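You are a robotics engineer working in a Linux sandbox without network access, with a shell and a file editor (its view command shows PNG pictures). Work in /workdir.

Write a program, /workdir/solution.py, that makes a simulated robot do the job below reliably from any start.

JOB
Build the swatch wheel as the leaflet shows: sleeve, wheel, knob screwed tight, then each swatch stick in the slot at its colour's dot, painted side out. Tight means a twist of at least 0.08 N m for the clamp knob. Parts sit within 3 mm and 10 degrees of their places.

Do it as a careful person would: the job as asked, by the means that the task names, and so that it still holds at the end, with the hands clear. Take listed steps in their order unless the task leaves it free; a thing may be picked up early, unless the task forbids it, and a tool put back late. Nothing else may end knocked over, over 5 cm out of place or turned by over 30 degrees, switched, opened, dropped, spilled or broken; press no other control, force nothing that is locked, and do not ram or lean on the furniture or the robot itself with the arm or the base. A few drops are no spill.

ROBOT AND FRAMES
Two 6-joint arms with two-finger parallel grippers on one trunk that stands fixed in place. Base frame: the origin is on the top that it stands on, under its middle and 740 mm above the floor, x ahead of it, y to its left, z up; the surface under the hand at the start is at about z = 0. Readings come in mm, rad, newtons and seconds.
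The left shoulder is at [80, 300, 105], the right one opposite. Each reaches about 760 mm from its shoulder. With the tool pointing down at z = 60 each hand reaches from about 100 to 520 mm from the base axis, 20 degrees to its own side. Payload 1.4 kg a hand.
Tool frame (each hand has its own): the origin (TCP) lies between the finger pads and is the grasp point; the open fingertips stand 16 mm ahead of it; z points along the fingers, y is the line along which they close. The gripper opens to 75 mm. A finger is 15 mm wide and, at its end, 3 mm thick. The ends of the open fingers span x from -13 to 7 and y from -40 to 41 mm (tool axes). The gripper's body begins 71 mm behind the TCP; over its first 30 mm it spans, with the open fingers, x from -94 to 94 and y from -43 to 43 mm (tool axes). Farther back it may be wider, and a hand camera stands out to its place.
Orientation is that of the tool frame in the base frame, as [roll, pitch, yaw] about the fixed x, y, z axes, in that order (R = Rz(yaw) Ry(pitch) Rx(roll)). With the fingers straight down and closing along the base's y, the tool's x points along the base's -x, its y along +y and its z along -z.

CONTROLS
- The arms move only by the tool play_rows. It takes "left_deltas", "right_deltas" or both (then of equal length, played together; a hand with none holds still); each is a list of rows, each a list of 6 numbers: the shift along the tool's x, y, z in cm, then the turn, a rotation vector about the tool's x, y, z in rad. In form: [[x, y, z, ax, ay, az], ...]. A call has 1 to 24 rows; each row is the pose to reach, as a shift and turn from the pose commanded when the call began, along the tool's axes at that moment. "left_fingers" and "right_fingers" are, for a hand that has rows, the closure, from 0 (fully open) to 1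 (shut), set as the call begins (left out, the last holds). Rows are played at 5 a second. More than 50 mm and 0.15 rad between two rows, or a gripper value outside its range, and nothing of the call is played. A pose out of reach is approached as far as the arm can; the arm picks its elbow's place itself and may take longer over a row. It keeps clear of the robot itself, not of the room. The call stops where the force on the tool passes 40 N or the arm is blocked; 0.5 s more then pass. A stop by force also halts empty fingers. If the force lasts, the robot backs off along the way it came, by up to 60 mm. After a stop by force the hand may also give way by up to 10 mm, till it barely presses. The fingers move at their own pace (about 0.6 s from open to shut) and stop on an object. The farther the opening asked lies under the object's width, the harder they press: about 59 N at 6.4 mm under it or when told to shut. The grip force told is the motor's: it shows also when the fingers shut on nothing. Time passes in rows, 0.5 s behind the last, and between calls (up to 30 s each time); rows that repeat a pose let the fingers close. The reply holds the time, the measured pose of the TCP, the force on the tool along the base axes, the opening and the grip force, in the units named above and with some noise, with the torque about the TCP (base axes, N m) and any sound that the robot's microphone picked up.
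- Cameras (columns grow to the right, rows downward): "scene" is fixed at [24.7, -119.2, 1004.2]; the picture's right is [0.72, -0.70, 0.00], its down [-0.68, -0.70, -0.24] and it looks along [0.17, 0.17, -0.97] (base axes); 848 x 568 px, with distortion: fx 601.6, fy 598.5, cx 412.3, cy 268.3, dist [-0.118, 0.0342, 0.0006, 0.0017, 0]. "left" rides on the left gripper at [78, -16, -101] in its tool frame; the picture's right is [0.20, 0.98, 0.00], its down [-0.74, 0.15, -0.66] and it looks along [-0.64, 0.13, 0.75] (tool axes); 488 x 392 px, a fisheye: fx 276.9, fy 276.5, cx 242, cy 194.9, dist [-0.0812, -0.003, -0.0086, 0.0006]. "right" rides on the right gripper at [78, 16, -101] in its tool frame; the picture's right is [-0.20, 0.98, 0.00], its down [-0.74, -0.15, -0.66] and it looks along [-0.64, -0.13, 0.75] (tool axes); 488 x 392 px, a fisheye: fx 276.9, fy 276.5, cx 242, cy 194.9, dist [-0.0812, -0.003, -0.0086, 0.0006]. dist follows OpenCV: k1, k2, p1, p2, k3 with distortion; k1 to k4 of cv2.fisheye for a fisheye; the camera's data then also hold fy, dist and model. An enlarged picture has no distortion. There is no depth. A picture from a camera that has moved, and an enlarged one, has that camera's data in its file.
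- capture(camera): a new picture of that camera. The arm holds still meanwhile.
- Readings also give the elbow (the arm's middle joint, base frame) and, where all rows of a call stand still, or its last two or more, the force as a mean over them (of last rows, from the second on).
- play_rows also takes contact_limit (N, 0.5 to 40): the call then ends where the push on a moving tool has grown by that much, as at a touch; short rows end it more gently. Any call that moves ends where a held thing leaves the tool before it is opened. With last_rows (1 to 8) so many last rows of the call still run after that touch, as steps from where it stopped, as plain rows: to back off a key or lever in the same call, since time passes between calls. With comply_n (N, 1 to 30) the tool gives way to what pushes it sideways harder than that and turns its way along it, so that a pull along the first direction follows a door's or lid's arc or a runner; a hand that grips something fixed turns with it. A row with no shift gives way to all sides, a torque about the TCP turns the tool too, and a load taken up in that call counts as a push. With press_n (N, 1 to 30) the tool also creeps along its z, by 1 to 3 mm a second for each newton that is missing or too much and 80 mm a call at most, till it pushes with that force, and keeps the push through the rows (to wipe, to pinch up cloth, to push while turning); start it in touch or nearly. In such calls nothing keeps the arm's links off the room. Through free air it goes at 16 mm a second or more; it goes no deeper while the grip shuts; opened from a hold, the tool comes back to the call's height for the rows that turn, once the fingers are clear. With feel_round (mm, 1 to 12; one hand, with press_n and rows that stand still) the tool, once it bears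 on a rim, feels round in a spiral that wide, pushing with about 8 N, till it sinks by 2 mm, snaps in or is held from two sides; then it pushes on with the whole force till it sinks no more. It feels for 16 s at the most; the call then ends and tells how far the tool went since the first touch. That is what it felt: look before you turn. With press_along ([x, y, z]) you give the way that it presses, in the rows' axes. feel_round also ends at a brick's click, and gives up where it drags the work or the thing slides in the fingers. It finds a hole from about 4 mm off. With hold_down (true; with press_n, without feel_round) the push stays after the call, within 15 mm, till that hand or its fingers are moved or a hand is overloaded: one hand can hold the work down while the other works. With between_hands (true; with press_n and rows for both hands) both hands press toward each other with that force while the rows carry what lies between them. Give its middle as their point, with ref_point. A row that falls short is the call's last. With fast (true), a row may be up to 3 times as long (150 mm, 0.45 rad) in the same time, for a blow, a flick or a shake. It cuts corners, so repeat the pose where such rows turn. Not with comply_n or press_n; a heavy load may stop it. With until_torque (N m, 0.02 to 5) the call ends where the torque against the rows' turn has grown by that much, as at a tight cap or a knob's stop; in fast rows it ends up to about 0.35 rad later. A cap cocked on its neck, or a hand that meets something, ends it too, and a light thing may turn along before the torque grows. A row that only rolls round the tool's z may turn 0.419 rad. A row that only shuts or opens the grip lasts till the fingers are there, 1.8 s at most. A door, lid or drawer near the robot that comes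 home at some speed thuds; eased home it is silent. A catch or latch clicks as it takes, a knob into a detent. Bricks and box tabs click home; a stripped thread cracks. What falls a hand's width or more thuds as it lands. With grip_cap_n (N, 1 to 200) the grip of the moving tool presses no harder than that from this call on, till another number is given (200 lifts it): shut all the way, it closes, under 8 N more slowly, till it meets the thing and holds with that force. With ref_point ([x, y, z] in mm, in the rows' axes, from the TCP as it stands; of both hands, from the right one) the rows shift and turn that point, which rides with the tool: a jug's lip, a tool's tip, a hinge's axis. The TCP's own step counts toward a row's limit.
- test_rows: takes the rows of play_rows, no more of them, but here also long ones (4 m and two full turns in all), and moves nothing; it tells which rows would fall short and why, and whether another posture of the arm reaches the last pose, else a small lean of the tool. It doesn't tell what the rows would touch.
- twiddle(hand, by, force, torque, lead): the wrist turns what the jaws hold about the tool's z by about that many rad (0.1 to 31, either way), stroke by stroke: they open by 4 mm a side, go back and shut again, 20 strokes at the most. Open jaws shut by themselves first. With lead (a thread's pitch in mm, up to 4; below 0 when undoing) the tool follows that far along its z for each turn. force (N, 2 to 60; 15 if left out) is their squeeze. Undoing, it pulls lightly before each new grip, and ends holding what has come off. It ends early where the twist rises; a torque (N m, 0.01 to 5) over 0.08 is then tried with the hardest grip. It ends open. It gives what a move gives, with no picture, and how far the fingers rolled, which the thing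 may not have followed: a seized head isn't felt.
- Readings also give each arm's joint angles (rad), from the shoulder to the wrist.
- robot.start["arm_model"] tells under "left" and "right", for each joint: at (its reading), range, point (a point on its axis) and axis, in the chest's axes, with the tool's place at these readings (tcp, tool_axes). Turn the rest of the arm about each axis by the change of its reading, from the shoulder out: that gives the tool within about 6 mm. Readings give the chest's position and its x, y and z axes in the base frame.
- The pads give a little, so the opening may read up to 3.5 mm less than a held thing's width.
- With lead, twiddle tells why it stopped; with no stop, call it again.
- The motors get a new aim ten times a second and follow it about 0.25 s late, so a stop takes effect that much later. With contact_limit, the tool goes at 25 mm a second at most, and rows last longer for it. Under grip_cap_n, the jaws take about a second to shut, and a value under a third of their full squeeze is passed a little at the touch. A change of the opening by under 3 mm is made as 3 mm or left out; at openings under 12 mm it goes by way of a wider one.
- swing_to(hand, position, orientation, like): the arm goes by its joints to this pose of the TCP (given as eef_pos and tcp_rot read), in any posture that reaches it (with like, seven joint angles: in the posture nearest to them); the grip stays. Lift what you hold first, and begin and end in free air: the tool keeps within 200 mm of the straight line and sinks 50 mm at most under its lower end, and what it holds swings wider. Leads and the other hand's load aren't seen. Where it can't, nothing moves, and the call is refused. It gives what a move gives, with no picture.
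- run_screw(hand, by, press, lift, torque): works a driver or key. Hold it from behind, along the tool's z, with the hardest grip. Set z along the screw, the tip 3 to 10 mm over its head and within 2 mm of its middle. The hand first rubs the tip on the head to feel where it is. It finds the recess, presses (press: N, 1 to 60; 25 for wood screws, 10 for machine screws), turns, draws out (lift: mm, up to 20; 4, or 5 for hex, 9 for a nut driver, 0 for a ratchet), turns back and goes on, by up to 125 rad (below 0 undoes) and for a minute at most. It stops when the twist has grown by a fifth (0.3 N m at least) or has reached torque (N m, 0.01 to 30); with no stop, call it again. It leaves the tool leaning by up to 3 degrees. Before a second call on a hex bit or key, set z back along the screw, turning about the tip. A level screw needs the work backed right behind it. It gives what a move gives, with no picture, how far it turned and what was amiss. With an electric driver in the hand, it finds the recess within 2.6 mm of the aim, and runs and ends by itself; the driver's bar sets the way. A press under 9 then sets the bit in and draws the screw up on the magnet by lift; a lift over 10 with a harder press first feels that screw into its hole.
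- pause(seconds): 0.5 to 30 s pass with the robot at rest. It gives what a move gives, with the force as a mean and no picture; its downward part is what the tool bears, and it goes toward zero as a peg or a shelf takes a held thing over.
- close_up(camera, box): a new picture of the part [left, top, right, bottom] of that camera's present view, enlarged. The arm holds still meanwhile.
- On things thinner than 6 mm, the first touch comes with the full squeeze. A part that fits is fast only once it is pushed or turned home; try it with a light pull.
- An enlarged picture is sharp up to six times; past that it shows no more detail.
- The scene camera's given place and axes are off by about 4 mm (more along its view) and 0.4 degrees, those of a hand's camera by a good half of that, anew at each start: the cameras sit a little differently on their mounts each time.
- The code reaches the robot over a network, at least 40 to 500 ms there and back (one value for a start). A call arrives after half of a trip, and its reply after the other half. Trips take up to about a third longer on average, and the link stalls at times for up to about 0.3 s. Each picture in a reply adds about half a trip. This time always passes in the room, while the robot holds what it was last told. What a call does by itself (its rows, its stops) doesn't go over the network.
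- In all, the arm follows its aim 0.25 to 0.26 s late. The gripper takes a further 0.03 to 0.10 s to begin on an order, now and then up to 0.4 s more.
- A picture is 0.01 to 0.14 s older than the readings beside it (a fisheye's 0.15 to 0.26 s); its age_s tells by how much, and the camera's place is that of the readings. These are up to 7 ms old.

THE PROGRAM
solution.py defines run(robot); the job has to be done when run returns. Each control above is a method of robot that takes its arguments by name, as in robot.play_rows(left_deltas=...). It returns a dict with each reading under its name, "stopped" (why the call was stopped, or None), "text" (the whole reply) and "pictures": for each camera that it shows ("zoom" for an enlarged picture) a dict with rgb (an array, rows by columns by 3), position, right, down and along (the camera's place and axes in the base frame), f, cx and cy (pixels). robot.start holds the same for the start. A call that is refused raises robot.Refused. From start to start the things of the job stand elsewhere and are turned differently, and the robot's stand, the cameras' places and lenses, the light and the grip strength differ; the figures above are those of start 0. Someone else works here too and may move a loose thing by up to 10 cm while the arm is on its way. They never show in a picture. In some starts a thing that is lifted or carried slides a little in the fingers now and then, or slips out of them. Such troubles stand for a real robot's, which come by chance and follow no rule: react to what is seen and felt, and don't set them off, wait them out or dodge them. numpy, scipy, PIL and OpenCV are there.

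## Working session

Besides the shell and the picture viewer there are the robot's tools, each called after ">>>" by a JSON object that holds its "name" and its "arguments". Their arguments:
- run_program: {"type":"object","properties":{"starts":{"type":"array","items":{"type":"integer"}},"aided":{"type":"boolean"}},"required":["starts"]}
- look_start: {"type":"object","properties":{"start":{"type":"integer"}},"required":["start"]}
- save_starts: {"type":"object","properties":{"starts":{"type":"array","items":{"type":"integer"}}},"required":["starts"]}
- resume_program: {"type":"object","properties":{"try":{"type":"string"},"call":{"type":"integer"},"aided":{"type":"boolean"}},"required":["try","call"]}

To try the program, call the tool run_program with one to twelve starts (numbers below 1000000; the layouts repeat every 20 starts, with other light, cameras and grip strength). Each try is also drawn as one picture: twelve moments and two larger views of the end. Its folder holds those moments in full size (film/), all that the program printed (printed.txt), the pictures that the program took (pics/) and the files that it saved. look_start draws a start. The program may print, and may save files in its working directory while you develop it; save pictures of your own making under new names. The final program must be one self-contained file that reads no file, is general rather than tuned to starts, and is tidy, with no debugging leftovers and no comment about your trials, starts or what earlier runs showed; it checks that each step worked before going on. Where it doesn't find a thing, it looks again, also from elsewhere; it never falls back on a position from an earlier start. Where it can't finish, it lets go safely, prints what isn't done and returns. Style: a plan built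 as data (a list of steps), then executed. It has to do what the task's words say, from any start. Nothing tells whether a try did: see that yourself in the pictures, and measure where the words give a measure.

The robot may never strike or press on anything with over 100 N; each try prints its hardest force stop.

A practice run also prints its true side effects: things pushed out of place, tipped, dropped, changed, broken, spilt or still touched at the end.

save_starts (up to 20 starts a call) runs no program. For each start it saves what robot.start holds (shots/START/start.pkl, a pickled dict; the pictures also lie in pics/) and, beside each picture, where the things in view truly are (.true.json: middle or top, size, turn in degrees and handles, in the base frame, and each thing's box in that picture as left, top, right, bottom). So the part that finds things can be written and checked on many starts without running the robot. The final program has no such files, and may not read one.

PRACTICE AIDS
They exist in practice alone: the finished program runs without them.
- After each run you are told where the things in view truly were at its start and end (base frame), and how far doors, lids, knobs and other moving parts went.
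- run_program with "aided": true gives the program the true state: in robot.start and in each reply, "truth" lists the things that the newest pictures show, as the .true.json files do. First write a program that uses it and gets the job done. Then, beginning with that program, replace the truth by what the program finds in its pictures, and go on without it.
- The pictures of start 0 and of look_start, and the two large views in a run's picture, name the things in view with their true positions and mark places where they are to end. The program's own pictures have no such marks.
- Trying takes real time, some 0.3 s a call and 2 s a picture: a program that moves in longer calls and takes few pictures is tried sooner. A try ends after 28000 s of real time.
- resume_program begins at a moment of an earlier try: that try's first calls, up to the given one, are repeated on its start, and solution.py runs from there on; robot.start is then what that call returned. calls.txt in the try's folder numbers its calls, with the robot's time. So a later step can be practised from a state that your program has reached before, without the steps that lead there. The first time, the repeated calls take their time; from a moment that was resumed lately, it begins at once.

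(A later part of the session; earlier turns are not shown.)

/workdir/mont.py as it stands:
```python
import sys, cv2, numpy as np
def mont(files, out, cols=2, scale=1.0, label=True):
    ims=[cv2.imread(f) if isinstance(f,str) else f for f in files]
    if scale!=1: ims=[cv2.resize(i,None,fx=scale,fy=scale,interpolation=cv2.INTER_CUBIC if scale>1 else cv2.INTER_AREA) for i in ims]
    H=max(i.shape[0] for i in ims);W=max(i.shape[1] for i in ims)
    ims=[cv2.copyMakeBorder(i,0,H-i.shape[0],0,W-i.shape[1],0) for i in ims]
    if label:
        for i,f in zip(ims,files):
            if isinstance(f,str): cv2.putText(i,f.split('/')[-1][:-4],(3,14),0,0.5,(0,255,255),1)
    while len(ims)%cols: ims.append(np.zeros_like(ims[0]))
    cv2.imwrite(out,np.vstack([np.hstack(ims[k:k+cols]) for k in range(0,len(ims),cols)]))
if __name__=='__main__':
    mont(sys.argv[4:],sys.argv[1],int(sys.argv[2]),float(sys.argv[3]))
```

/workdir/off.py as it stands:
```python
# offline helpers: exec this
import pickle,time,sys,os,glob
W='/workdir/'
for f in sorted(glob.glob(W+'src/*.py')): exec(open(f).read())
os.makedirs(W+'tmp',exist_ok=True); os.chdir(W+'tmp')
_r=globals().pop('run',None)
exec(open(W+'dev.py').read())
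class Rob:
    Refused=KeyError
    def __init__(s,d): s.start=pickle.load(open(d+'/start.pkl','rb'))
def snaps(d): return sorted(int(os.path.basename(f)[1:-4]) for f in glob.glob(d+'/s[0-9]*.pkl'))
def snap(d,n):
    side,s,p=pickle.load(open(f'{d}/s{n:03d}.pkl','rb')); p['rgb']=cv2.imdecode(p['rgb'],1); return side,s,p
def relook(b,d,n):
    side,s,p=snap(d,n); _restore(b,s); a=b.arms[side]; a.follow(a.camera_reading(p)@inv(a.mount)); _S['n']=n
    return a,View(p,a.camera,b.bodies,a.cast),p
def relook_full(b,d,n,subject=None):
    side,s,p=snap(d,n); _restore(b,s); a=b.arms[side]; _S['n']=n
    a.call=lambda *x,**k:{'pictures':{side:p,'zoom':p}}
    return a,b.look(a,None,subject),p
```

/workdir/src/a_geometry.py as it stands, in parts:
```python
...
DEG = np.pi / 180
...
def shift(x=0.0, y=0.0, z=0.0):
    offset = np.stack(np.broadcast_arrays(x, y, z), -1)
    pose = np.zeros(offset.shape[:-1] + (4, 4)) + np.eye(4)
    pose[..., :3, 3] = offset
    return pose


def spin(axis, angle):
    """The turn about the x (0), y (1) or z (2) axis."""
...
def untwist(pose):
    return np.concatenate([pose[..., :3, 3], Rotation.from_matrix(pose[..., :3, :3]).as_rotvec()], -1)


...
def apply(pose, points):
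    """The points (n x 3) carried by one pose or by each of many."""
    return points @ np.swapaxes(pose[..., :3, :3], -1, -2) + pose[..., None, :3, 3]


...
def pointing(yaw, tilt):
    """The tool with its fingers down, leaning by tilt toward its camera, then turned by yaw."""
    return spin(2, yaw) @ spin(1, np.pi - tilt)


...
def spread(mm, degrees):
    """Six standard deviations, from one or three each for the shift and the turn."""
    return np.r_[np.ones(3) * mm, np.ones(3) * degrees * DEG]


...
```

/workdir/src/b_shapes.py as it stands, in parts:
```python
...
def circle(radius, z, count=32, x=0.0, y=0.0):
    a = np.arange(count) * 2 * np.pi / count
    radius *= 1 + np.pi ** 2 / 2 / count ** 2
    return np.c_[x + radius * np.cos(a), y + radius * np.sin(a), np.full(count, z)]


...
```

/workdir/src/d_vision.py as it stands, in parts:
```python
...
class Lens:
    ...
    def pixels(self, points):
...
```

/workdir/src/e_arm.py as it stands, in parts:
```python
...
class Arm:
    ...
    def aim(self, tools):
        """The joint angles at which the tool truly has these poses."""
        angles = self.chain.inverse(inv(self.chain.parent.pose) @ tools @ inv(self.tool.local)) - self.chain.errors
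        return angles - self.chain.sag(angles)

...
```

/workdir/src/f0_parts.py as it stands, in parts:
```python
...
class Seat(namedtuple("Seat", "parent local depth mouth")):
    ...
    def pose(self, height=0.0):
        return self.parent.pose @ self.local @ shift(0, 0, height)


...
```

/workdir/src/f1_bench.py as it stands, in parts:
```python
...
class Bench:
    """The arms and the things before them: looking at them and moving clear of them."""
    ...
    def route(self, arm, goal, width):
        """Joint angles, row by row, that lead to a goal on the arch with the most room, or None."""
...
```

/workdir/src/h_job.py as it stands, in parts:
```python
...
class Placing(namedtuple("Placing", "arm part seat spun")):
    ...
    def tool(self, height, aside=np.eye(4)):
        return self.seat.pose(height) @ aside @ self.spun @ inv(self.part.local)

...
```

```bash
cd /workdir && awk '/^459 l PIC/{f=1} f{print} /===== fit green/{if(f)exit}' runs/021_start40/log.txt | cut -c1-150 | grep -v "ok rack\|ok foot" | head -60; python3 mont.py tmp/a.jpg 3 0.6 runs/021_start40/v455.jpg runs/021_start40/v456.jpg runs/021_start40/v459.jpg runs/021_start40/v460.jpg
```

```text
459 l PIC [34, 0, 296, 262]
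459    ok wheel n209 s0.84 x2 [-0.7 0.3 -0.0 -0.1 0.1 -0.2]
459    ok brown n55 s0.78 x2 [0.0 0.3 0.5 0.1 0.1 -3.7]
460 r PIC [298, 0, 480, 181]
460    ok wheel n262 s0.91 x1 [-0.0 0.0 0.2 -0.1 -0.0 0.2]
460    ok brown n84 s0.58 x9 [-0.9 0.3 0.9 1.4 0.6 -0.1]
461 l play_ 2 [330.7 87.8 154.7 179.9 36.3 151.7] w 2.2 F [-0.8 0.6 0.2] off [-0.2 -0.0 15.8 0.5 0.4 0.4] 
462 MOVED black [295.0 92.0 112.0] [297.0 95.0 111.0] 179.0 5
462 l play_ 5 [333.8 85.3 145.9 179.5 34.9 151.5] w 2.2 F [-2.9 1.3 3.7] off [-0.5 -2.4 7.0 2.0 0.1 0.4] 
463 l play_ 3 [332.1 85.4 146.2 179.8 38.3 151.3] w 2.2 F [2.1 -0.4 3.3] off [-1.5 -4.6 7.4 -1.4 0.3 -0.0] 
463 BLOCKED brown 2
464 l play_ 2 [331.8 85.6 155.9 179.8 38.2 151.3] w 2.2 F [-2.3 1.6 -2.5] off [-1.5 -4.1 17.1 -1.4 0.3 -0.0] 
465 l play_ 2 [329.9 87.4 155.0 179.4 37.6 150.8] w 2.2 F [0.3 -0.3 1.1] off [-0.5 -0.9 16.1 -0.7 0.0 -0.3] 
466 l PIC [32, 0, 297, 264]
466    ok wheel n189 s0.77 x19 [-0.7 -0.8 0.3 -0.3 0.3 -3.8]
466    FAIL foot n14 s0.50 x0 [-0.1 -0.1 -0.0 0.0 -0.0 0.0]
466    ok brown n55 s0.79 x0 [0.1 0.3 -0.1 0.0 0.2 -0.2]
467 r PIC [298, 0, 480, 181]
467    ok wheel n276 s0.92 x1 [0.2 -0.3 0.3 0.1 0.0 -0.2]
467    ok brown n84 s0.59 x10 [-0.7 0.3 1.5 2.1 0.6 2.4]
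468 l play_ 2 [332.8 87.2 151.5 179.2 39.1 147.3] w 2.2 F [0.9 -1.9 1.0] off [0.7 0.8 13.2 -0.5 -0.1 0.3] 
469 l play_ 2 [332.8 86.6 152.7 179.6 39.4 148.0] w 2.2 F [0.9 -0.3 -0.1] off [-0.1 0.2 14.4 -0.8 0.2 0.7] 
470 l play_ 4 [334.2 85.4 145.7 179.4 38.2 147.9] w 2.2 F [-2.0 2.0 4.0] off [-0.1 -0.4 7.3 0.4 0.1 0.8] 
471 MOVED blue [349.0 -7.0 112.0] [347.0 -10.0 112.0] 52.0 5
471 MOVED pink [355.0 58.0 110.0] [356.0 54.0 111.0] 112.0 6
471 MOVED black [301.0 95.0 111.0] [305.0 94.0 111.0] 172.0 6
471 MOVED grey [242.0 67.0 112.0] [244.0 70.0 112.0] -128.0 5
471 l play_ 3 [335.6 84.5 146.2 179.7 40.4 147.2] w 2.2 F [0.0 -1.2 3.9] off [-0.5 -4.5 8.0 -1.7 0.3 -0.2] 
471 BLOCKED brown 2
472 l play_ 2 [334.3 86.0 152.4 179.5 39.8 146.9] w 2.2 F [-1.9 1.3 -3.1] off [0.2 -1.8 14.1 -1.2 0.1 -0.3] 
473 l play_ 2 [332.4 88.1 151.1 179.0 39.1 146.1] w 2.2 F [0.3 0.0 -0.7] off [1.4 1.6 12.8 -0.5 -0.3 -0.7] 
474 l play_ 2 [332.5 87.8 151.7 179.1 39.2 146.3] w 2.2 F [0.0 0.1 -1.3] off [1.1 1.3 13.4 -0.6 -0.2 -0.6] 
475 l PIC [27, 0, 293, 265]
475    FAIL wheel n187 s0.75 x22 [0.8 0.8 0.1 0.1 -0.1 -4.2]
475    FAIL wheel n187 s0.75 x18 [0.8 0.8 0.1 0.0 -0.1 -4.2]
475    ok wheel n186 s0.75 x1 [0.8 0.8 0.1 0.0 -0.1 -4.2]
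475    ok brown n48 s0.49 x1 [0.3 1.1 -0.1 0.7 -0.1 -0.9]
476 r PIC [299, 0, 478, 179]
476    ok wheel n265 s0.89 x1 [0.5 -0.2 0.2 0.1 -0.0 0.1]
476    ok brown n65 s0.84 x6 [-0.0 -1.4 2.1 -0.5 -0.1 1.6]
477 l play_ 2 [337.7 84.4 152.6 179.7 39.8 143.0] w 2.2 F [-1.1 0.4 -0.6] off [0.8 -0.1 15.4 -0.9 -0.0 0.0] 
478 l play_ 5 [340.0 82.6 146.5 179.7 38.7 143.0] w 2.2 F [-2.8 1.6 3.7] off [0.9 -1.8 9.3 0.2 -0.1 0.1] 
479 l play_ 3 [338.7 82.6 146.7 179.7 40.5 142.8] w 2.2 F [0.3 0.3 4.7] off [0.2 -2.8 9.5 -1.7 -0.1 -0.1] 
479 BLOCKED brown 2
480 l play_ 2 [338.6 82.7 153.9 179.6 40.5 142.8] w 2.2 F [-0.6 0.6 -1.3] off [0.1 -2.6 16.8 -1.6 -0.1 -0.1] 
481 l play_ 2 [337.7 82.9 153.5 -179.9 40.2 143.5] w 2.2 F [0.3 -0.1 -1.5] off [-0.6 -1.5 16.3 -1.4 0.2 0.4] 
482 l play_ 2 [336.6 83.4 152.1 -179.6 39.8 144.0] w 2.2 F [-1.0 0.9 -0.6] off [-1.1 0.2 14.9 -0.9 0.5 0.7] 
483 l PIC [30, 0, 300, 269]
483    ok wheel n182 s0.79 x3 [-0.5 0.4 -0.0 0.1 0.0 -1.6]
483    FAIL brown n31 s0.34 x0 [0.0 0.1 0.0 -0.0 0.1 -0.9]
483    ok brown n24 s0.79 x11 [-2.6 -33.9 -0.1 -27.3 2.3 0.9]
484 r PIC [302, 0, 476, 174]
484    ok wheel n268 s0.91 x0 [-0.0 -0.2 0.1 -0.0 -0.1 0.1]
484    FAIL brown n59 s0.49 x9 [-0.5 0.3 5.2 -0.2 -0.5 2.4]
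484    FAIL brown n59 s0.48 x3 [-0.2 0.9 6.1 -0.2 -0.3 4.1]
485 l play_ 10 [334.9 82.7 163.4 177.4 12.2 140.2] w 2.2 F [-2.3 3.6 -2.8] off [-2.1 1.1 16.3 -0.5 -0.1 -0.2] 
486 l play_ 2 [336.3 82.4 162.2 177.2 11.9 139.3] w 2.2 F [-1.6 2.0 -1.1] off [-1.2 0.2 15.1 -0.3 -0.3 -1.0] 
487 l play_ 5 [338.4 80.9 147.7 177.3 9.5 139.3] w 2.2 F [-1.4 0.8 0.5] off [-1.0 0.6 0.5 2.2 -0.3 -1.0] 
488 l play_ 2 [339.1 81.8 146.0 177.6 11.6 140.3] w 2.2 F [2.5 -2.4 1.6] off [-0.3 -2.1 -1.1 0.0 0.1 -0.1] 
488 CENTRE -8.7
```

View /workdir/tmp/a.jpg

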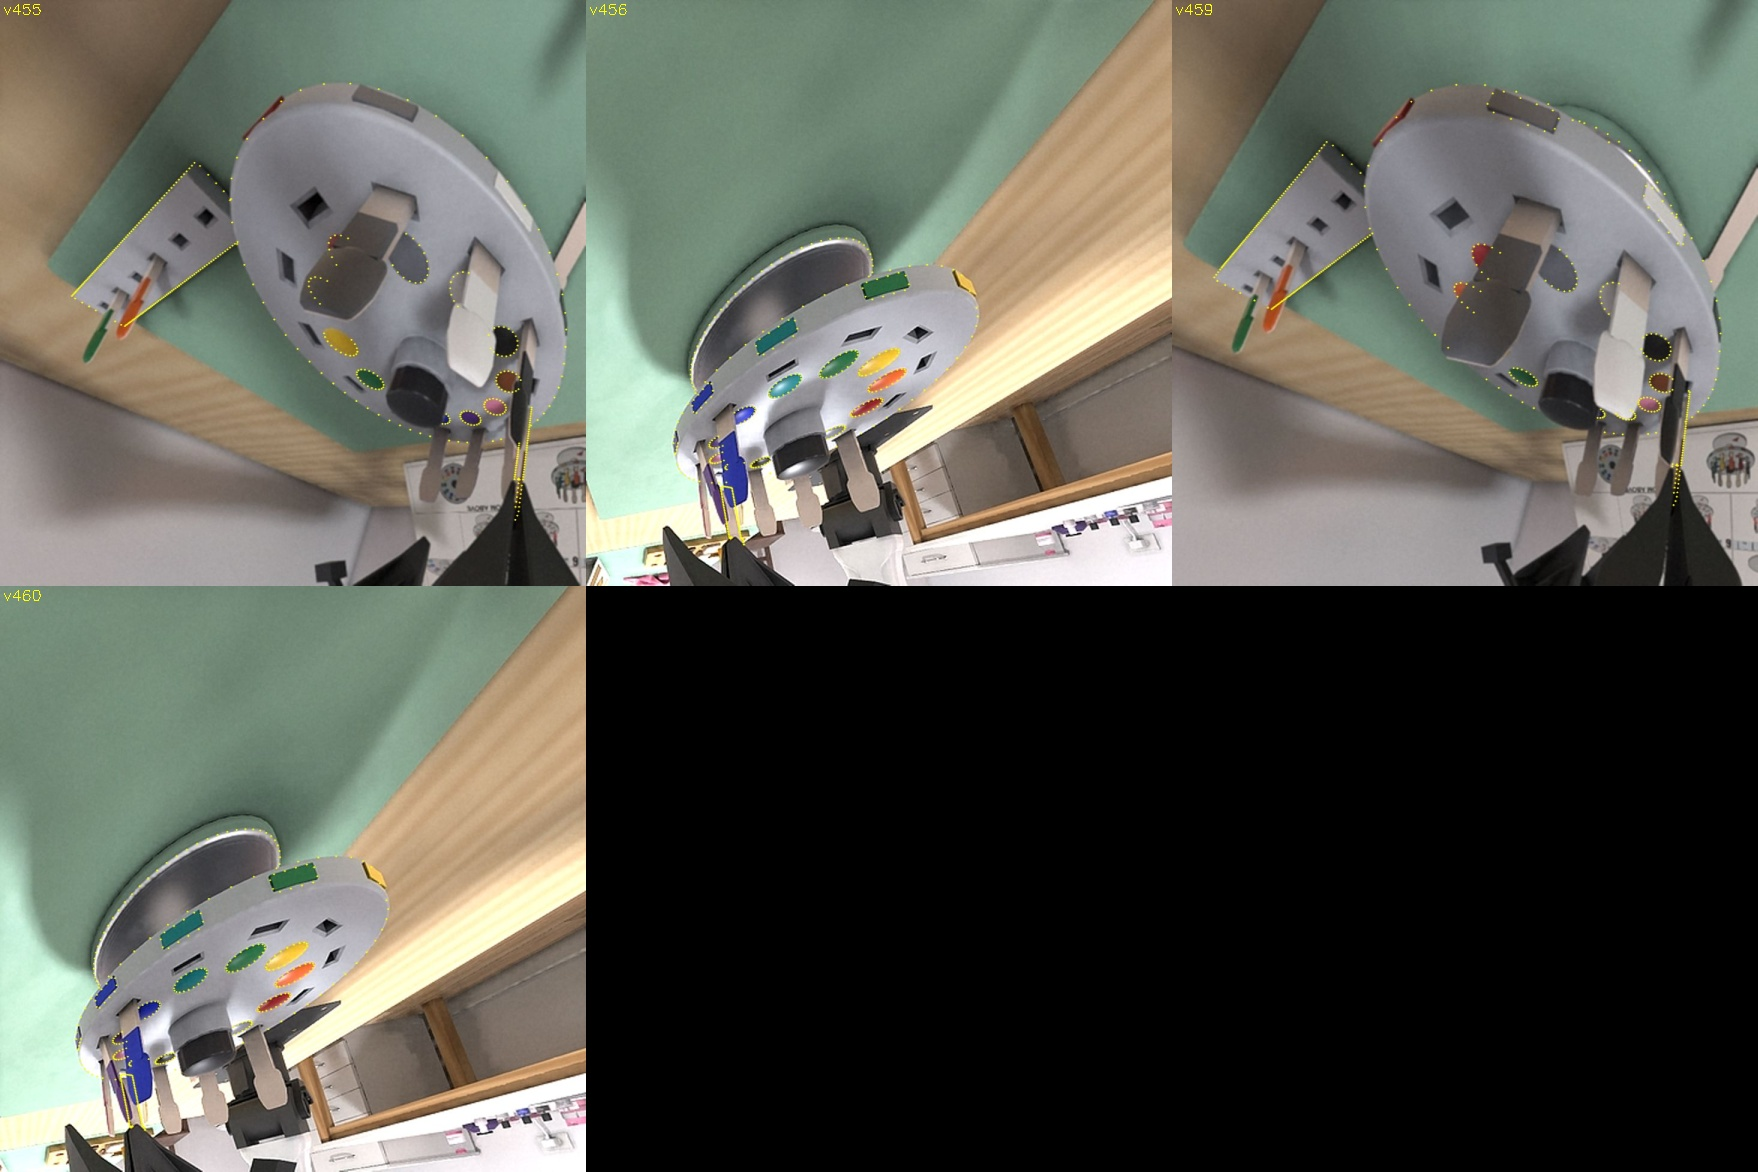

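```bash
cd /workdir && cat > tmp/chk1.py <<'E'
exec(open('/workdir/off.py').read())
d=W+'runs/021_start40'
b=Bench(Rob(d))
a,v,p=relook(b,d,456)
for s in b.sticks:
    if s.known and s.seat: print(s.name, s.seat.parent.name, (untwist(inv(s.seat.pose())@s.pose)/spread(1,1)).round(1))
    else: print(s.name, s.known)
im=v.im.copy()
for s in b.sticks:
    if s.known:
        P=v.pixels(apply(inv(a.camera.pose)@s.pose,s.shape.edges[:,0]))
        for u in P: cv2.circle(im,tuple(np.round((u+.5)*2-.5).astype(int)),1,(0,255,255) if s.name=='brown' else (0,0,255),-1)
cv2.imwrite('a.jpg',im[500:,:500])
E
python3 tmp/chk1.py
```

```text
red rack [-0.  0. -0. -0.  0.  0.]
orange rack [ 0.  0.  0. -0.  0.  0.]
yellow rack [ 0.  0. -0. -0.  0.  0.]
green rack [-0. -0.  0. -0.  0.  0.]
teal True
blue wheel [ 0.4 -0.4  0.1 -1.6 -2.6  1. ]
purple wheel [-0.1  0.1  0.1  0.1  2.3 -0.4]
pink wheel [ 0.  -0.   0.3  0.3  0.   0.9]
brown True
black wheel [1.3 0.4 0.1 0.7 0.4 0.2]
white wheel [-0.5 -0.3  0.1 -0.6  3.9 -0.3]
grey wheel [-1.   0.3  0.3 -0.2  1.1 -0.4]
```

View /workdir/tmp/a.jpg

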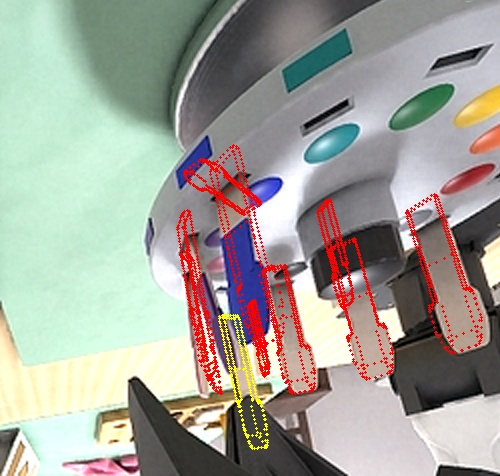

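```bash
cd /workdir && awk '/===== fit sleeve/{f=1} f{print} /===== fit wheel/{if(f)exit}' runs/021_start41/log.txt | cut -c1-140 | grep -v "ok rack\|play_" | head -60; ls runs/021_start41/v0[2-4]*.jpg | tr '\n' ' '
```

```text
 18 ===== fit sleeve
 18 PLAN grip sleeve right open 50 q [26.0 10.0 101.0 37.0 14.0 23.0] tilt 35 0.1s
 20 r PIC [114, 0, 347, 233]
 20    ok sleeve n56 s0.91 x2 [3.5 1.2 -0.7 -0.1 -0.2 -0.0]
 22 r PIC [114, 28, 375, 288]
 22    ok sleeve n56 s0.91 x1 [0.1 -0.5 0.6 -0.1 0.3 -0.0]
 24 PLAN seat foot goal [298.4 26.0 21.7 -0.0 0.0 0.1] q [55.0 9.0 100.0 37.0 5.0 9.0] 0.0s
 27 r PIC [105, 0, 345, 240]
 27    ok wheel n230 s0.88 x2 [0.0 -1.0 1.2 -0.2 0.1 -0.2]
 27    ok foot n116 s0.93 x8 [-0.3 -0.3 -0.7 -0.3 0.3 -0.3]
 27    ok sleeve n47 s0.77 x4 [-2.1 -0.2 0.8 -1.9 1.8 -0.0]
 28 l PIC [266, 0, 459, 192]
 28    ok foot n180 s0.89 x5 [-2.0 -0.7 0.1 0.1 0.4 0.4]
 28    FAIL sleeve n39 s0.43 x7 [-3.3 -1.2 0.7 0.1 0.6 0.0]
 28    FAIL sleeve n40 s0.52 x5 [10.2 0.4 -7.6 0.6 -2.7 0.0]
 30 r PIC [93, 0, 334, 240]
 30    ok foot n119 s0.94 x8 [-0.7 1.3 -0.8 -0.1 0.4 -0.2]
 30    ok wheel n197 s0.85 x6 [0.2 -0.7 1.3 -0.1 0.2 0.1]
 30    ok sleeve n48 s0.86 x2 [-0.7 0.2 0.3 0.9 0.0 -0.0]
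 31 l PIC [272, 0, 453, 180]
 31    ok foot n180 s0.87 x3 [0.2 -0.2 -0.3 0.2 -0.0 0.3]
 31    FAIL sleeve n39 s0.42 x0 [-0.1 0.0 0.1 0.1 0.4 -0.0]
 31    ok sleeve n43 s0.75 x7 [12.3 1.5 1.7 1.6 0.9 -0.0]
 35 BLOCKED sleeve 2
 38 r PIC [98, 0, 344, 246]
 38    ok foot n142 s0.85 x3 [0.5 0.8 -0.1 -0.3 0.3 -0.4]
 38    ok wheel n250 s0.88 x6 [0.6 -0.6 2.1 -0.0 0.3 0.1]
 38    FAIL sleeve n45 s0.47 x10 [-2.9 -2.4 -2.7 -3.1 3.0 0.0]
 38    FAIL sleeve n45 s0.54 x3 [-8.2 -1.6 -3.8 -2.2 0.3 -0.0]
 39 l PIC [273, 0, 452, 178]
 39    ok foot n180 s0.88 x3 [0.3 0.2 -0.3 0.2 0.0 0.3]
 39    FAIL sleeve n43 s0.40 x6 [-2.5 -3.1 0.6 -1.8 -0.2 0.0]
 39    FAIL sleeve n43 s0.53 x6 [10.3 0.8 3.7 0.6 2.1 0.0]
 39 SETBACK the sleeve does not show in the hand
 40 l swing 0 [203.1 112.4 191.9 179.3 65.4 89.8] w 74.9 F [0.1 -0.6 0.5] 
 42 r swing 0 [288.4 12.4 194.5 -180.0 40.9 -134.8] w 20.9 F [-0.6 -1.1 -1.1] off [2.0 -0.8 136.0 0.6 -2.9 0.1] 
 42 PLAN seat foot goal [299.1 25.4 21.5 -0.1 0.1 0.0] q [56.0 5.0 106.0 32.0 6.0 9.0] 0.0s
 46 r PIC [101, 0, 347, 246]
 46    ok wheel n270 s0.90 x1 [0.5 -0.7 0.4 0.0 0.0 0.1]
 46    ok foot n129 s0.90 x5 [0.0 -0.1 -0.3 -0.3 0.2 -0.1]
 46    ok sleeve n47 s0.59 x13 [-7.8 -1.5 -4.4 -1.7 3.6 -0.0]
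 47 l PIC [165, 0, 339, 174]
 47    ok foot n182 s0.80 x6 [0.2 -1.0 0.0 0.4 0.3 0.2]
 47    FAIL sleeve n42 s0.24 x12 [-1.6 1.1 -0.0 -0.5 -2.1 -0.0]
 47    FAIL sleeve n41 s0.51 x6 [-7.1 0.1 5.6 -0.8 -5.8 0.0]
 49 r PIC [93, 0, 329, 236]
 49    ok foot n115 s0.88 x6 [1.4 -0.1 -0.5 -0.4 0.0 -0.1]
 49    ok wheel n191 s0.85 x5 [0.3 -0.5 1.2 -0.0 0.2 0.1]
 49    ok sleeve n47 s0.68 x2 [-0.7 0.0 -0.0 -0.1 -0.4 -0.0]
 50 l PIC [171, 0, 334, 162]
 50    ok foot n171 s0.80 x4 [0.3 -0.5 -0.3 0.3 0.1 0.1]
 50    FAIL sleeve n42 s0.08 x4 [1.5 -0.7 -0.3 0.1 -0.2 0.0]
 50    ok sleeve n35 s0.79 x5 [-6.8 0.7 4.0 -0.5 -5.6 0.0]
 59 r PIC [117, 0, 316, 199]
 59    ok foot n113 s0.88 x7 [0.6 0.9 0.4 -0.3 0.3 -0.2]
 59    ok wheel n153 s0.81 x5 [0.1 0.4 1.4 0.0 0.2 -0.1]
 59    ok sleeve n50 s0.88 x2 [1.1 0.1 0.1 -0.1 -0.9 -0.0]
 60 l PIC [195, 0, 310, 115]
 60    ok foot n131 s0.82 x10 [0.3 0.7 -0.3 0.4 0.3 0.0]
 60    ok sleeve n50 s0.72 x3 [-0.8 -2.3 -1.2 -0.4 0.7 0.0]
runs/021_start41/v020.jpg runs/021_start41/v022.jpg runs/021_start41/v027.jpg runs/021_start41/v028.jpg runs/021_start41/v030.jpg runs/021_start41/v031.jpg runs/021_start41/v038.jpg runs/021_start41/v039.jpg runs/021_start41/v046.jpg runs/021_start41/v047.jpg runs/021_start41/v049.jpg 
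```

```bash
cd /workdir && python3 mont.py tmp/a.jpg 3 0.6 runs/021_start41/v0{27,28,31,46,47,50}.jpg
```

```text
(no output)
```

View /workdir/tmp/a.jpg

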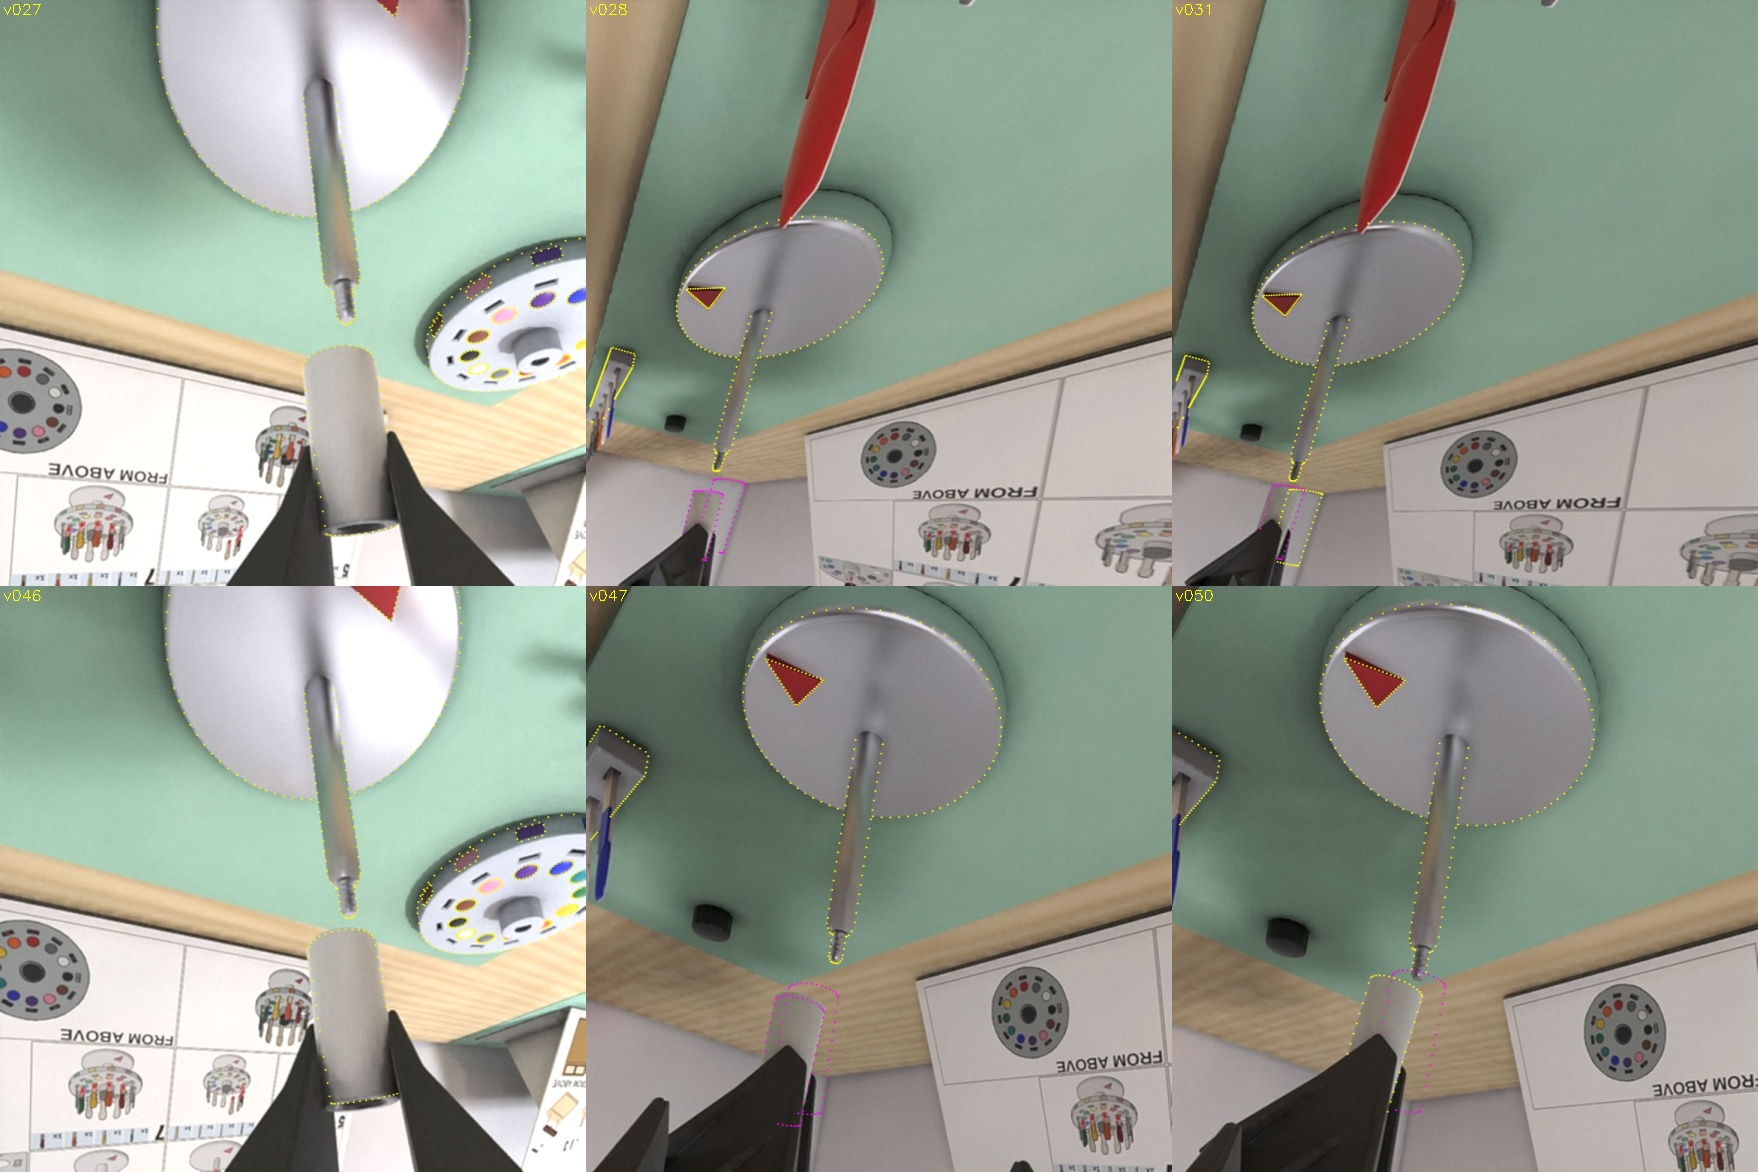

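```bash
cd /workdir && for s in 41 43 45; do echo "--- $s"; grep -n "SETBACK\|=====\|DROP\|GIVEUP" runs/021_start$s/log.txt | cut -c1-100 | awk '{k=$0; sub(/^[0-9]+: *[0-9]+ /,"",k); if(k!=p) print; p=k}' | grep -B2 -A1 "short\|free way" | head -24; done
```

```text
--- 41
805:403 DROP grey [224.7 184.9 61.6 0.6 -0.2 -179.8]
808:405 SETBACK a held thing has left the tool
829:414 SETBACK the left arm: a row fell short
859:431 GIVEUP
--
1460:706 ===== inspect
1479:709 ===== fit grey
1482:710 SETBACK the left arm: a row fell short
1520:733 GIVEUP
--- 43
1165:581 DROP orange [200.7 -157.2 91.8 -0.2 0.3 -175.3]
1168:583 SETBACK a held thing has left the tool
1220:596 SETBACK there is no free way for the left arm
1247:610 GIVEUP
1248:610 ===== empty_hands
1249:610 ===== fit red
1251:610 SETBACK there is no free way for the left arm
1282:626 GIVEUP
--
1284:626 ===== inspect
1300:628 ===== fit pink
1303:629 SETBACK the left arm: a row fell short
1349:660 GIVEUP
1350:660 ===== empty_hands
1351:660 ===== fit orange
1381:676 SETBACK the right arm: a row fell short
1489:741 GIVEUP
--- 45
1209:560 SETBACK the brown is not to be seen
1330:588 SETBACK the fingers have missed the brown
1387:602 SETBACK the right arm: a row fell short
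1415:621 GIVEUP
--
1668:731 ===== fit brown
1694:743 SETBACK the brown has slid in the fingers
1700:747 SETBACK there is no free way for the right arm
1727:761 GIVEUP
1728:761 ===== empty_hands
1729:761 SETBACK there is no free way for the right arm
1753:777 GIVEUP
1754:777 ===== withdraw
1755:777 SETBACK there is no free way for the right arm
1779:793 GIVEUP
```

```bash
cd /workdir && sed -n '820,836p' runs/021_start41/log.txt | cut -c1-170; echo; sed -n '1208,1226p' runs/021_start43/log.txt | cut -c1-170; echo;  sed -n '1300,1306p;1376,1384p' runs/021_start43/log.txt | cut -c1-170; echo; sed -n '1380,1390p;1690,1704p' runs/021_start45/log.txt | cut -c1-170; sed -n '414,416p' runs/021_start41/calls.txt | cut -c1-400
```

```text
411    FAIL grey n119 s0.09 x2 [-0.1 0.1 -0.1 -0.5 5.2 -0.1]
411       search grey 402624 score 0.50 [222.0 185.0 1.4 -180.0 90.0 0.0] 2.9s
411    ok grey n118 s0.96 x2 [-7.6 -0.6 0.8 -0.1 9.0 2.5]
412 l play_ 11 [174.2 209.0 129.1 179.9 10.6 105.3] w 74.9 F [-0.6 -0.8 1.6] 
413 l PIC [174, 24, 317, 167]
413    ok rack n74 s1.00 x5 [-0.7 0.7 0.4 -0.1 0.0 -0.5]
413    ok grey n127 s0.86 x2 [-2.8 0.3 1.4 0.0 -0.9 -2.5]
413 PLAN grip grey left open 24 q [-98.0 -24.0 148.0 62.0 -36.0 85.0] tilt 36 0.4s
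414 l play_ 18 [180.1 172.5 105.6 177.1 -32.8 7.6] w 24.1 F [0.0 -1.7 0.8]  left hand out of reach, approached as far as the arm can: ro
414 SETBACK the left arm: a row fell short
415 l swing 0 [180.2 173.0 105.6 177.3 -32.9 7.7] w 24.1 F [-0.2 -0.4 0.4] 
416 r swing 0 [268.3 -356.0 237.8 -179.4 25.0 164.7] w 22.3 F [-0.7 0.6 -0.5] 
416 PLAN grip grey left open 24 q [-98.0 -24.0 148.0 62.0 -36.0 85.0] tilt 36 0.4s
417 l play_ 3 [180.3 181.4 67.7 178.7 -34.5 3.2] w 24.1 F [0.0 -1.3 0.1]  left hand out of reach, approached as far as the arm can: ro
417 SETBACK the left arm: a row fell short
418 l swing 0 [180.4 181.8 67.8 178.8 -34.5 3.1] w 24.1 F [-0.6 0.1 0.0] 
419 r swing 0 [268.3 -356.0 237.8 -179.4 25.0 164.7] w 22.3 F [0.1 0.6 -0.5] 

594    ok rack n158 s0.96 x3 [-0.5 0.8 1.1 0.2 0.0 0.1]
594    ok wheel n51 s1.00 x1 [-0.7 0.2 0.5 -0.0 -0.0 0.1]
594    ok finger n53 s1.00 x1 [0.0 -0.2 -0.0 0.0 0.0 -0.0]
594    ok finger n53 s1.00 x1 [0.0 0.3 -0.1 -0.0 -0.0 0.0]
594    FAIL orange n111 s0.37 x4 [0.0 0.4 -0.4 4.3 3.4 -1.5]
594       search orange 562104 score 0.46 [197.0 -170.0 1.4 -180.0 90.0 0.0] 4.4s
594    ok orange n127 s0.92 x1 [-3.3 -5.3 0.1 0.1 -0.6 6.5]
595 l play_ 10 [150.0 -154.1 90.7 -179.7 17.7 149.8] w 75.1 F [-0.4 1.6 -0.4] 
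596 l PIC [149, 7, 321, 179]
596    ok rack n102 s0.97 x1 [0.1 -0.2 -0.7 -0.0 -0.0 0.0]
596    ok orange n127 s0.85 x20 [-7.5 -6.3 0.7 -6.6 8.4 -5.1]
596 PLAN grip orange right open 24 q [91.0 -28.0 141.0 60.0 49.0 81.0] tilt 50 1.3s
596 SETBACK there is no free way for the left arm
597 l swing 0 [150.7 -153.4 90.9 -179.7 17.9 149.8] w 75.1 F [-0.5 0.9 -0.4] 
598 r swing 0 [264.8 -352.7 233.6 180.0 24.6 165.9] w 75.1 F [1.3 0.3 1.9] 
598 PLAN grip orange right open 24 q [91.0 -28.0 141.0 60.0 49.0 81.0] tilt 50 1.0s
598 SETBACK there is no free way for the left arm
599 l swing 0 [150.7 -153.4 91.0 -179.7 17.9 149.8] w 75.1 F [0.4 0.5 -0.7] 
600 r swing 0 [264.8 -352.7 233.6 180.0 24.6 165.9] w 75.1 F [0.2 -0.5 -0.1] 

628 ===== fit pink
628 PLAN grip pink left open 24 q [-10.0 -31.0 139.0 73.0 -0.0 -44.0] tilt 1 0.5s
629 l play_ 16 [160.6 254.5 57.2 179.5 1.1 -151.2] w 24.3 F [1.0 -1.3 -0.1]  left hand out of reach, approached as far as the arm can: ro
629 SETBACK the left arm: a row fell short
630 l play_ 6 [159.5 255.1 93.8 179.6 1.2 -150.9] w 24.3 F [0.0 -0.2 -0.9] 
631 l swing 0 [159.5 255.1 93.8 179.6 1.2 -150.9] w 24.3 F [0.3 0.1 0.2] 
632 r swing 0 [264.8 -352.7 233.5 180.0 24.6 165.9] w 75.1 F [-0.5 0.2 0.1] 
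674    ok orange n87 s0.78 x2 [-2.0 -0.2 0.3 -0.2 -0.1 2.9]
675 l PIC [174, 41, 304, 171]
675    ok rack n158 s0.97 x2 [0.5 -0.7 -1.2 -0.1 -0.0 -0.1]
675    ok orange n114 s0.93 x3 [0.2 -0.6 -2.1 -0.0 -0.0 -0.3]
676 r play_ 4 [203.1 -159.3 73.1 -179.4 -47.6 -1.4] w 9.7 F [-0.5 -0.2 0.7] off [-1.0 -0.7 22.3 0.3 0.1 0.1]  right hand out of reach, approached as far as the arm can: r
676 SETBACK the right arm: a row fell short
677 l swing 0 [164.5 22.8 147.3 -179.6 49.5 106.8] w 75.1 F [0.0 1.3 -0.4] 
678 r play_ 6 [204.3 -159.7 108.3 -179.9 -47.7 -0.7] w 9.7 F [-2.1 -0.2 -1.4] off [0.3 -1.3 57.4 -0.0 0.0 0.5] 
679 r swing 0 [204.3 -159.5 108.3 -179.8 -47.7 -0.7] w 9.7 F [0.4 0.1 0.1] off [0.2 -1.1 57.4 0.0 0.0 0.5] 

599 l play_ 6 [146.0 -189.4 104.5 -180.0 33.4 134.9] w 74.5 F [0.7 -1.1 0.2] 
600 l PIC [161, 18, 305, 163]
600    ok rack n73 s0.87 x0 [0.1 0.2 -0.1 0.1 -0.0 0.0]
600    ok brown n127 s0.89 x14 [-9.1 5.7 5.0 -3.2 -5.0 11.8]
600 PLAN grip brown right open 24 q [31.0 -42.0 142.0 65.0 4.0 5.0] tilt 17 0.3s
601 l play_ 17 [267.8 354.6 236.2 179.7 24.9 -165.1] w 74.5 F [1.6 -0.4 2.6] 
602 r play_ 14 [172.0 -245.8 117.7 -177.6 17.8 -155.0] w 24.3 F [1.9 -1.2 1.7]  right hand out of reach, approached as far as the arm can: r
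602 SETBACK the right arm: a row fell short
603 l swing 0 [267.6 354.7 235.9 179.7 24.9 -165.1] w 74.5 F [1.1 -1.1 1.2] 
604 r play_ 6 [171.9 -245.4 151.0 -177.6 17.8 -155.0] w 24.3 F [-0.3 -0.8 -0.5] 
605 r swing 0 [171.9 -245.3 151.0 -177.6 17.9 -155.0] w 24.3 F [0.2 0.4 -0.4] 
743 l PIC [278, 31, 421, 173]
743    ok wheel n83 s0.99 x1 [-0.3 -0.2 0.0 0.2 -0.1 -0.0]
743    ok rack n109 s0.81 x0 [-0.2 -0.0 -0.3 -0.1 0.0 -0.0]
743    ok brown n127 s0.85 x6 [-0.8 0.2 0.1 0.4 1.6 -7.9]
743 SETBACK the brown has slid in the fingers
744 l swing 0 [201.4 21.9 191.0 179.4 33.6 45.6] w 74.9 F [0.2 0.1 -0.1] 
745 r play_ 6 [212.8 -156.4 109.2 179.0 61.2 -179.6] w 9.9 F [0.6 -0.4 -2.0] off [-2.7 -0.6 62.2 0.0 2.1 -1.1] 
746 r swing 0 [212.9 -156.4 109.4 178.9 61.2 -179.8] w 9.9 F [0.3 -0.1 -0.3] off [-2.6 -0.5 62.3 0.1 2.1 -1.2] 
746 PLAN seat NONE
747 l play_ 21 [269.8 352.1 237.8 -179.6 25.2 -166.0] w 74.9 F [2.1 -0.2 2.1] 
747 SETBACK there is no free way for the right arm
748 l swing 0 [269.9 352.0 237.5 -179.6 25.2 -165.9] w 74.9 F [0.8 -0.7 -0.4] 
749 r swing 0 [212.8 -156.4 109.7 178.6 61.2 -180.0] w 9.9 F [0.3 -0.7 -1.1] off [-2.7 -0.4 62.6 0.2 2.1 -1.2] 
749 PLAN seat NONE
749 SETBACK there is no free way for the right arm
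414 710.8 s play_rows
415 711.6 s swing_to
416 712.5 s swing_to
```

```bash
cd /workdir && cat > tmp/chk2.py <<'E'
exec(open('/workdir/off.py').read())
d=W+'runs/021_start43'
b=Bench(Rob(d))
a,v,p=relook(b,d,596)
print(np.degrees(a.angles), a.tool.pose[:3,3], np.degrees(a.chain.limits).T)
outward = spin(2, np.sign(a.chain.root[1, 3]) * 15 * DEG)
rest = a.chain.root @ outward @ shift(215, 0, 130) @ pointing(0, 25 * DEG)
goal=a.aim(rest); print(np.degrees(goal))
oc=Bench.clearance
def cl(self,arm,tools,*k,**kk):
    r=oc(self,arm,tools,*k,**kk); print(r.reshape(-1,33).min(1).round(0), r.reshape(-1,33).argmin(1), r[0]); return r
Bench.clearance=cl
og=Bench.arm_gap
def g(self,*k):
    r=og(self,*k); print('gap',r.min(1).round(0)); return r
Bench.arm_gap=g
print(b.route(a,goal,75) is None)
E
python3 tmp/chk2.py; grep -h -o "out of reach.*" runs/0[01]*/printed.txt | cut -c1-250 | sort | uniq -c | sort -rn | head -8
```

```text
[-78.32  40.28  41.51  85.01 -11.91 -48.39] [ 149.95 -154.29   90.71] [[-173.01  -88.02  -11.72  -74.26  -88.   -118.  ]
 [ 147.99  117.98  161.28  101.74   88.    118.  ]]
[ 14.13 -18.86  81.13  92.84  -1.34  -1.96]
[ 4. -2. -1.  4. 12.  9.  5. 22. 30. 19.  3. 28.  6.] [10 12 12 12 11 10  7 12  6  6  7  5  7] 38.06111055160585
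gap [  1.   1.   1.  -9.  -7.  -5.  -5. -18. -14. -10. -10. -15. -15.]
True
```

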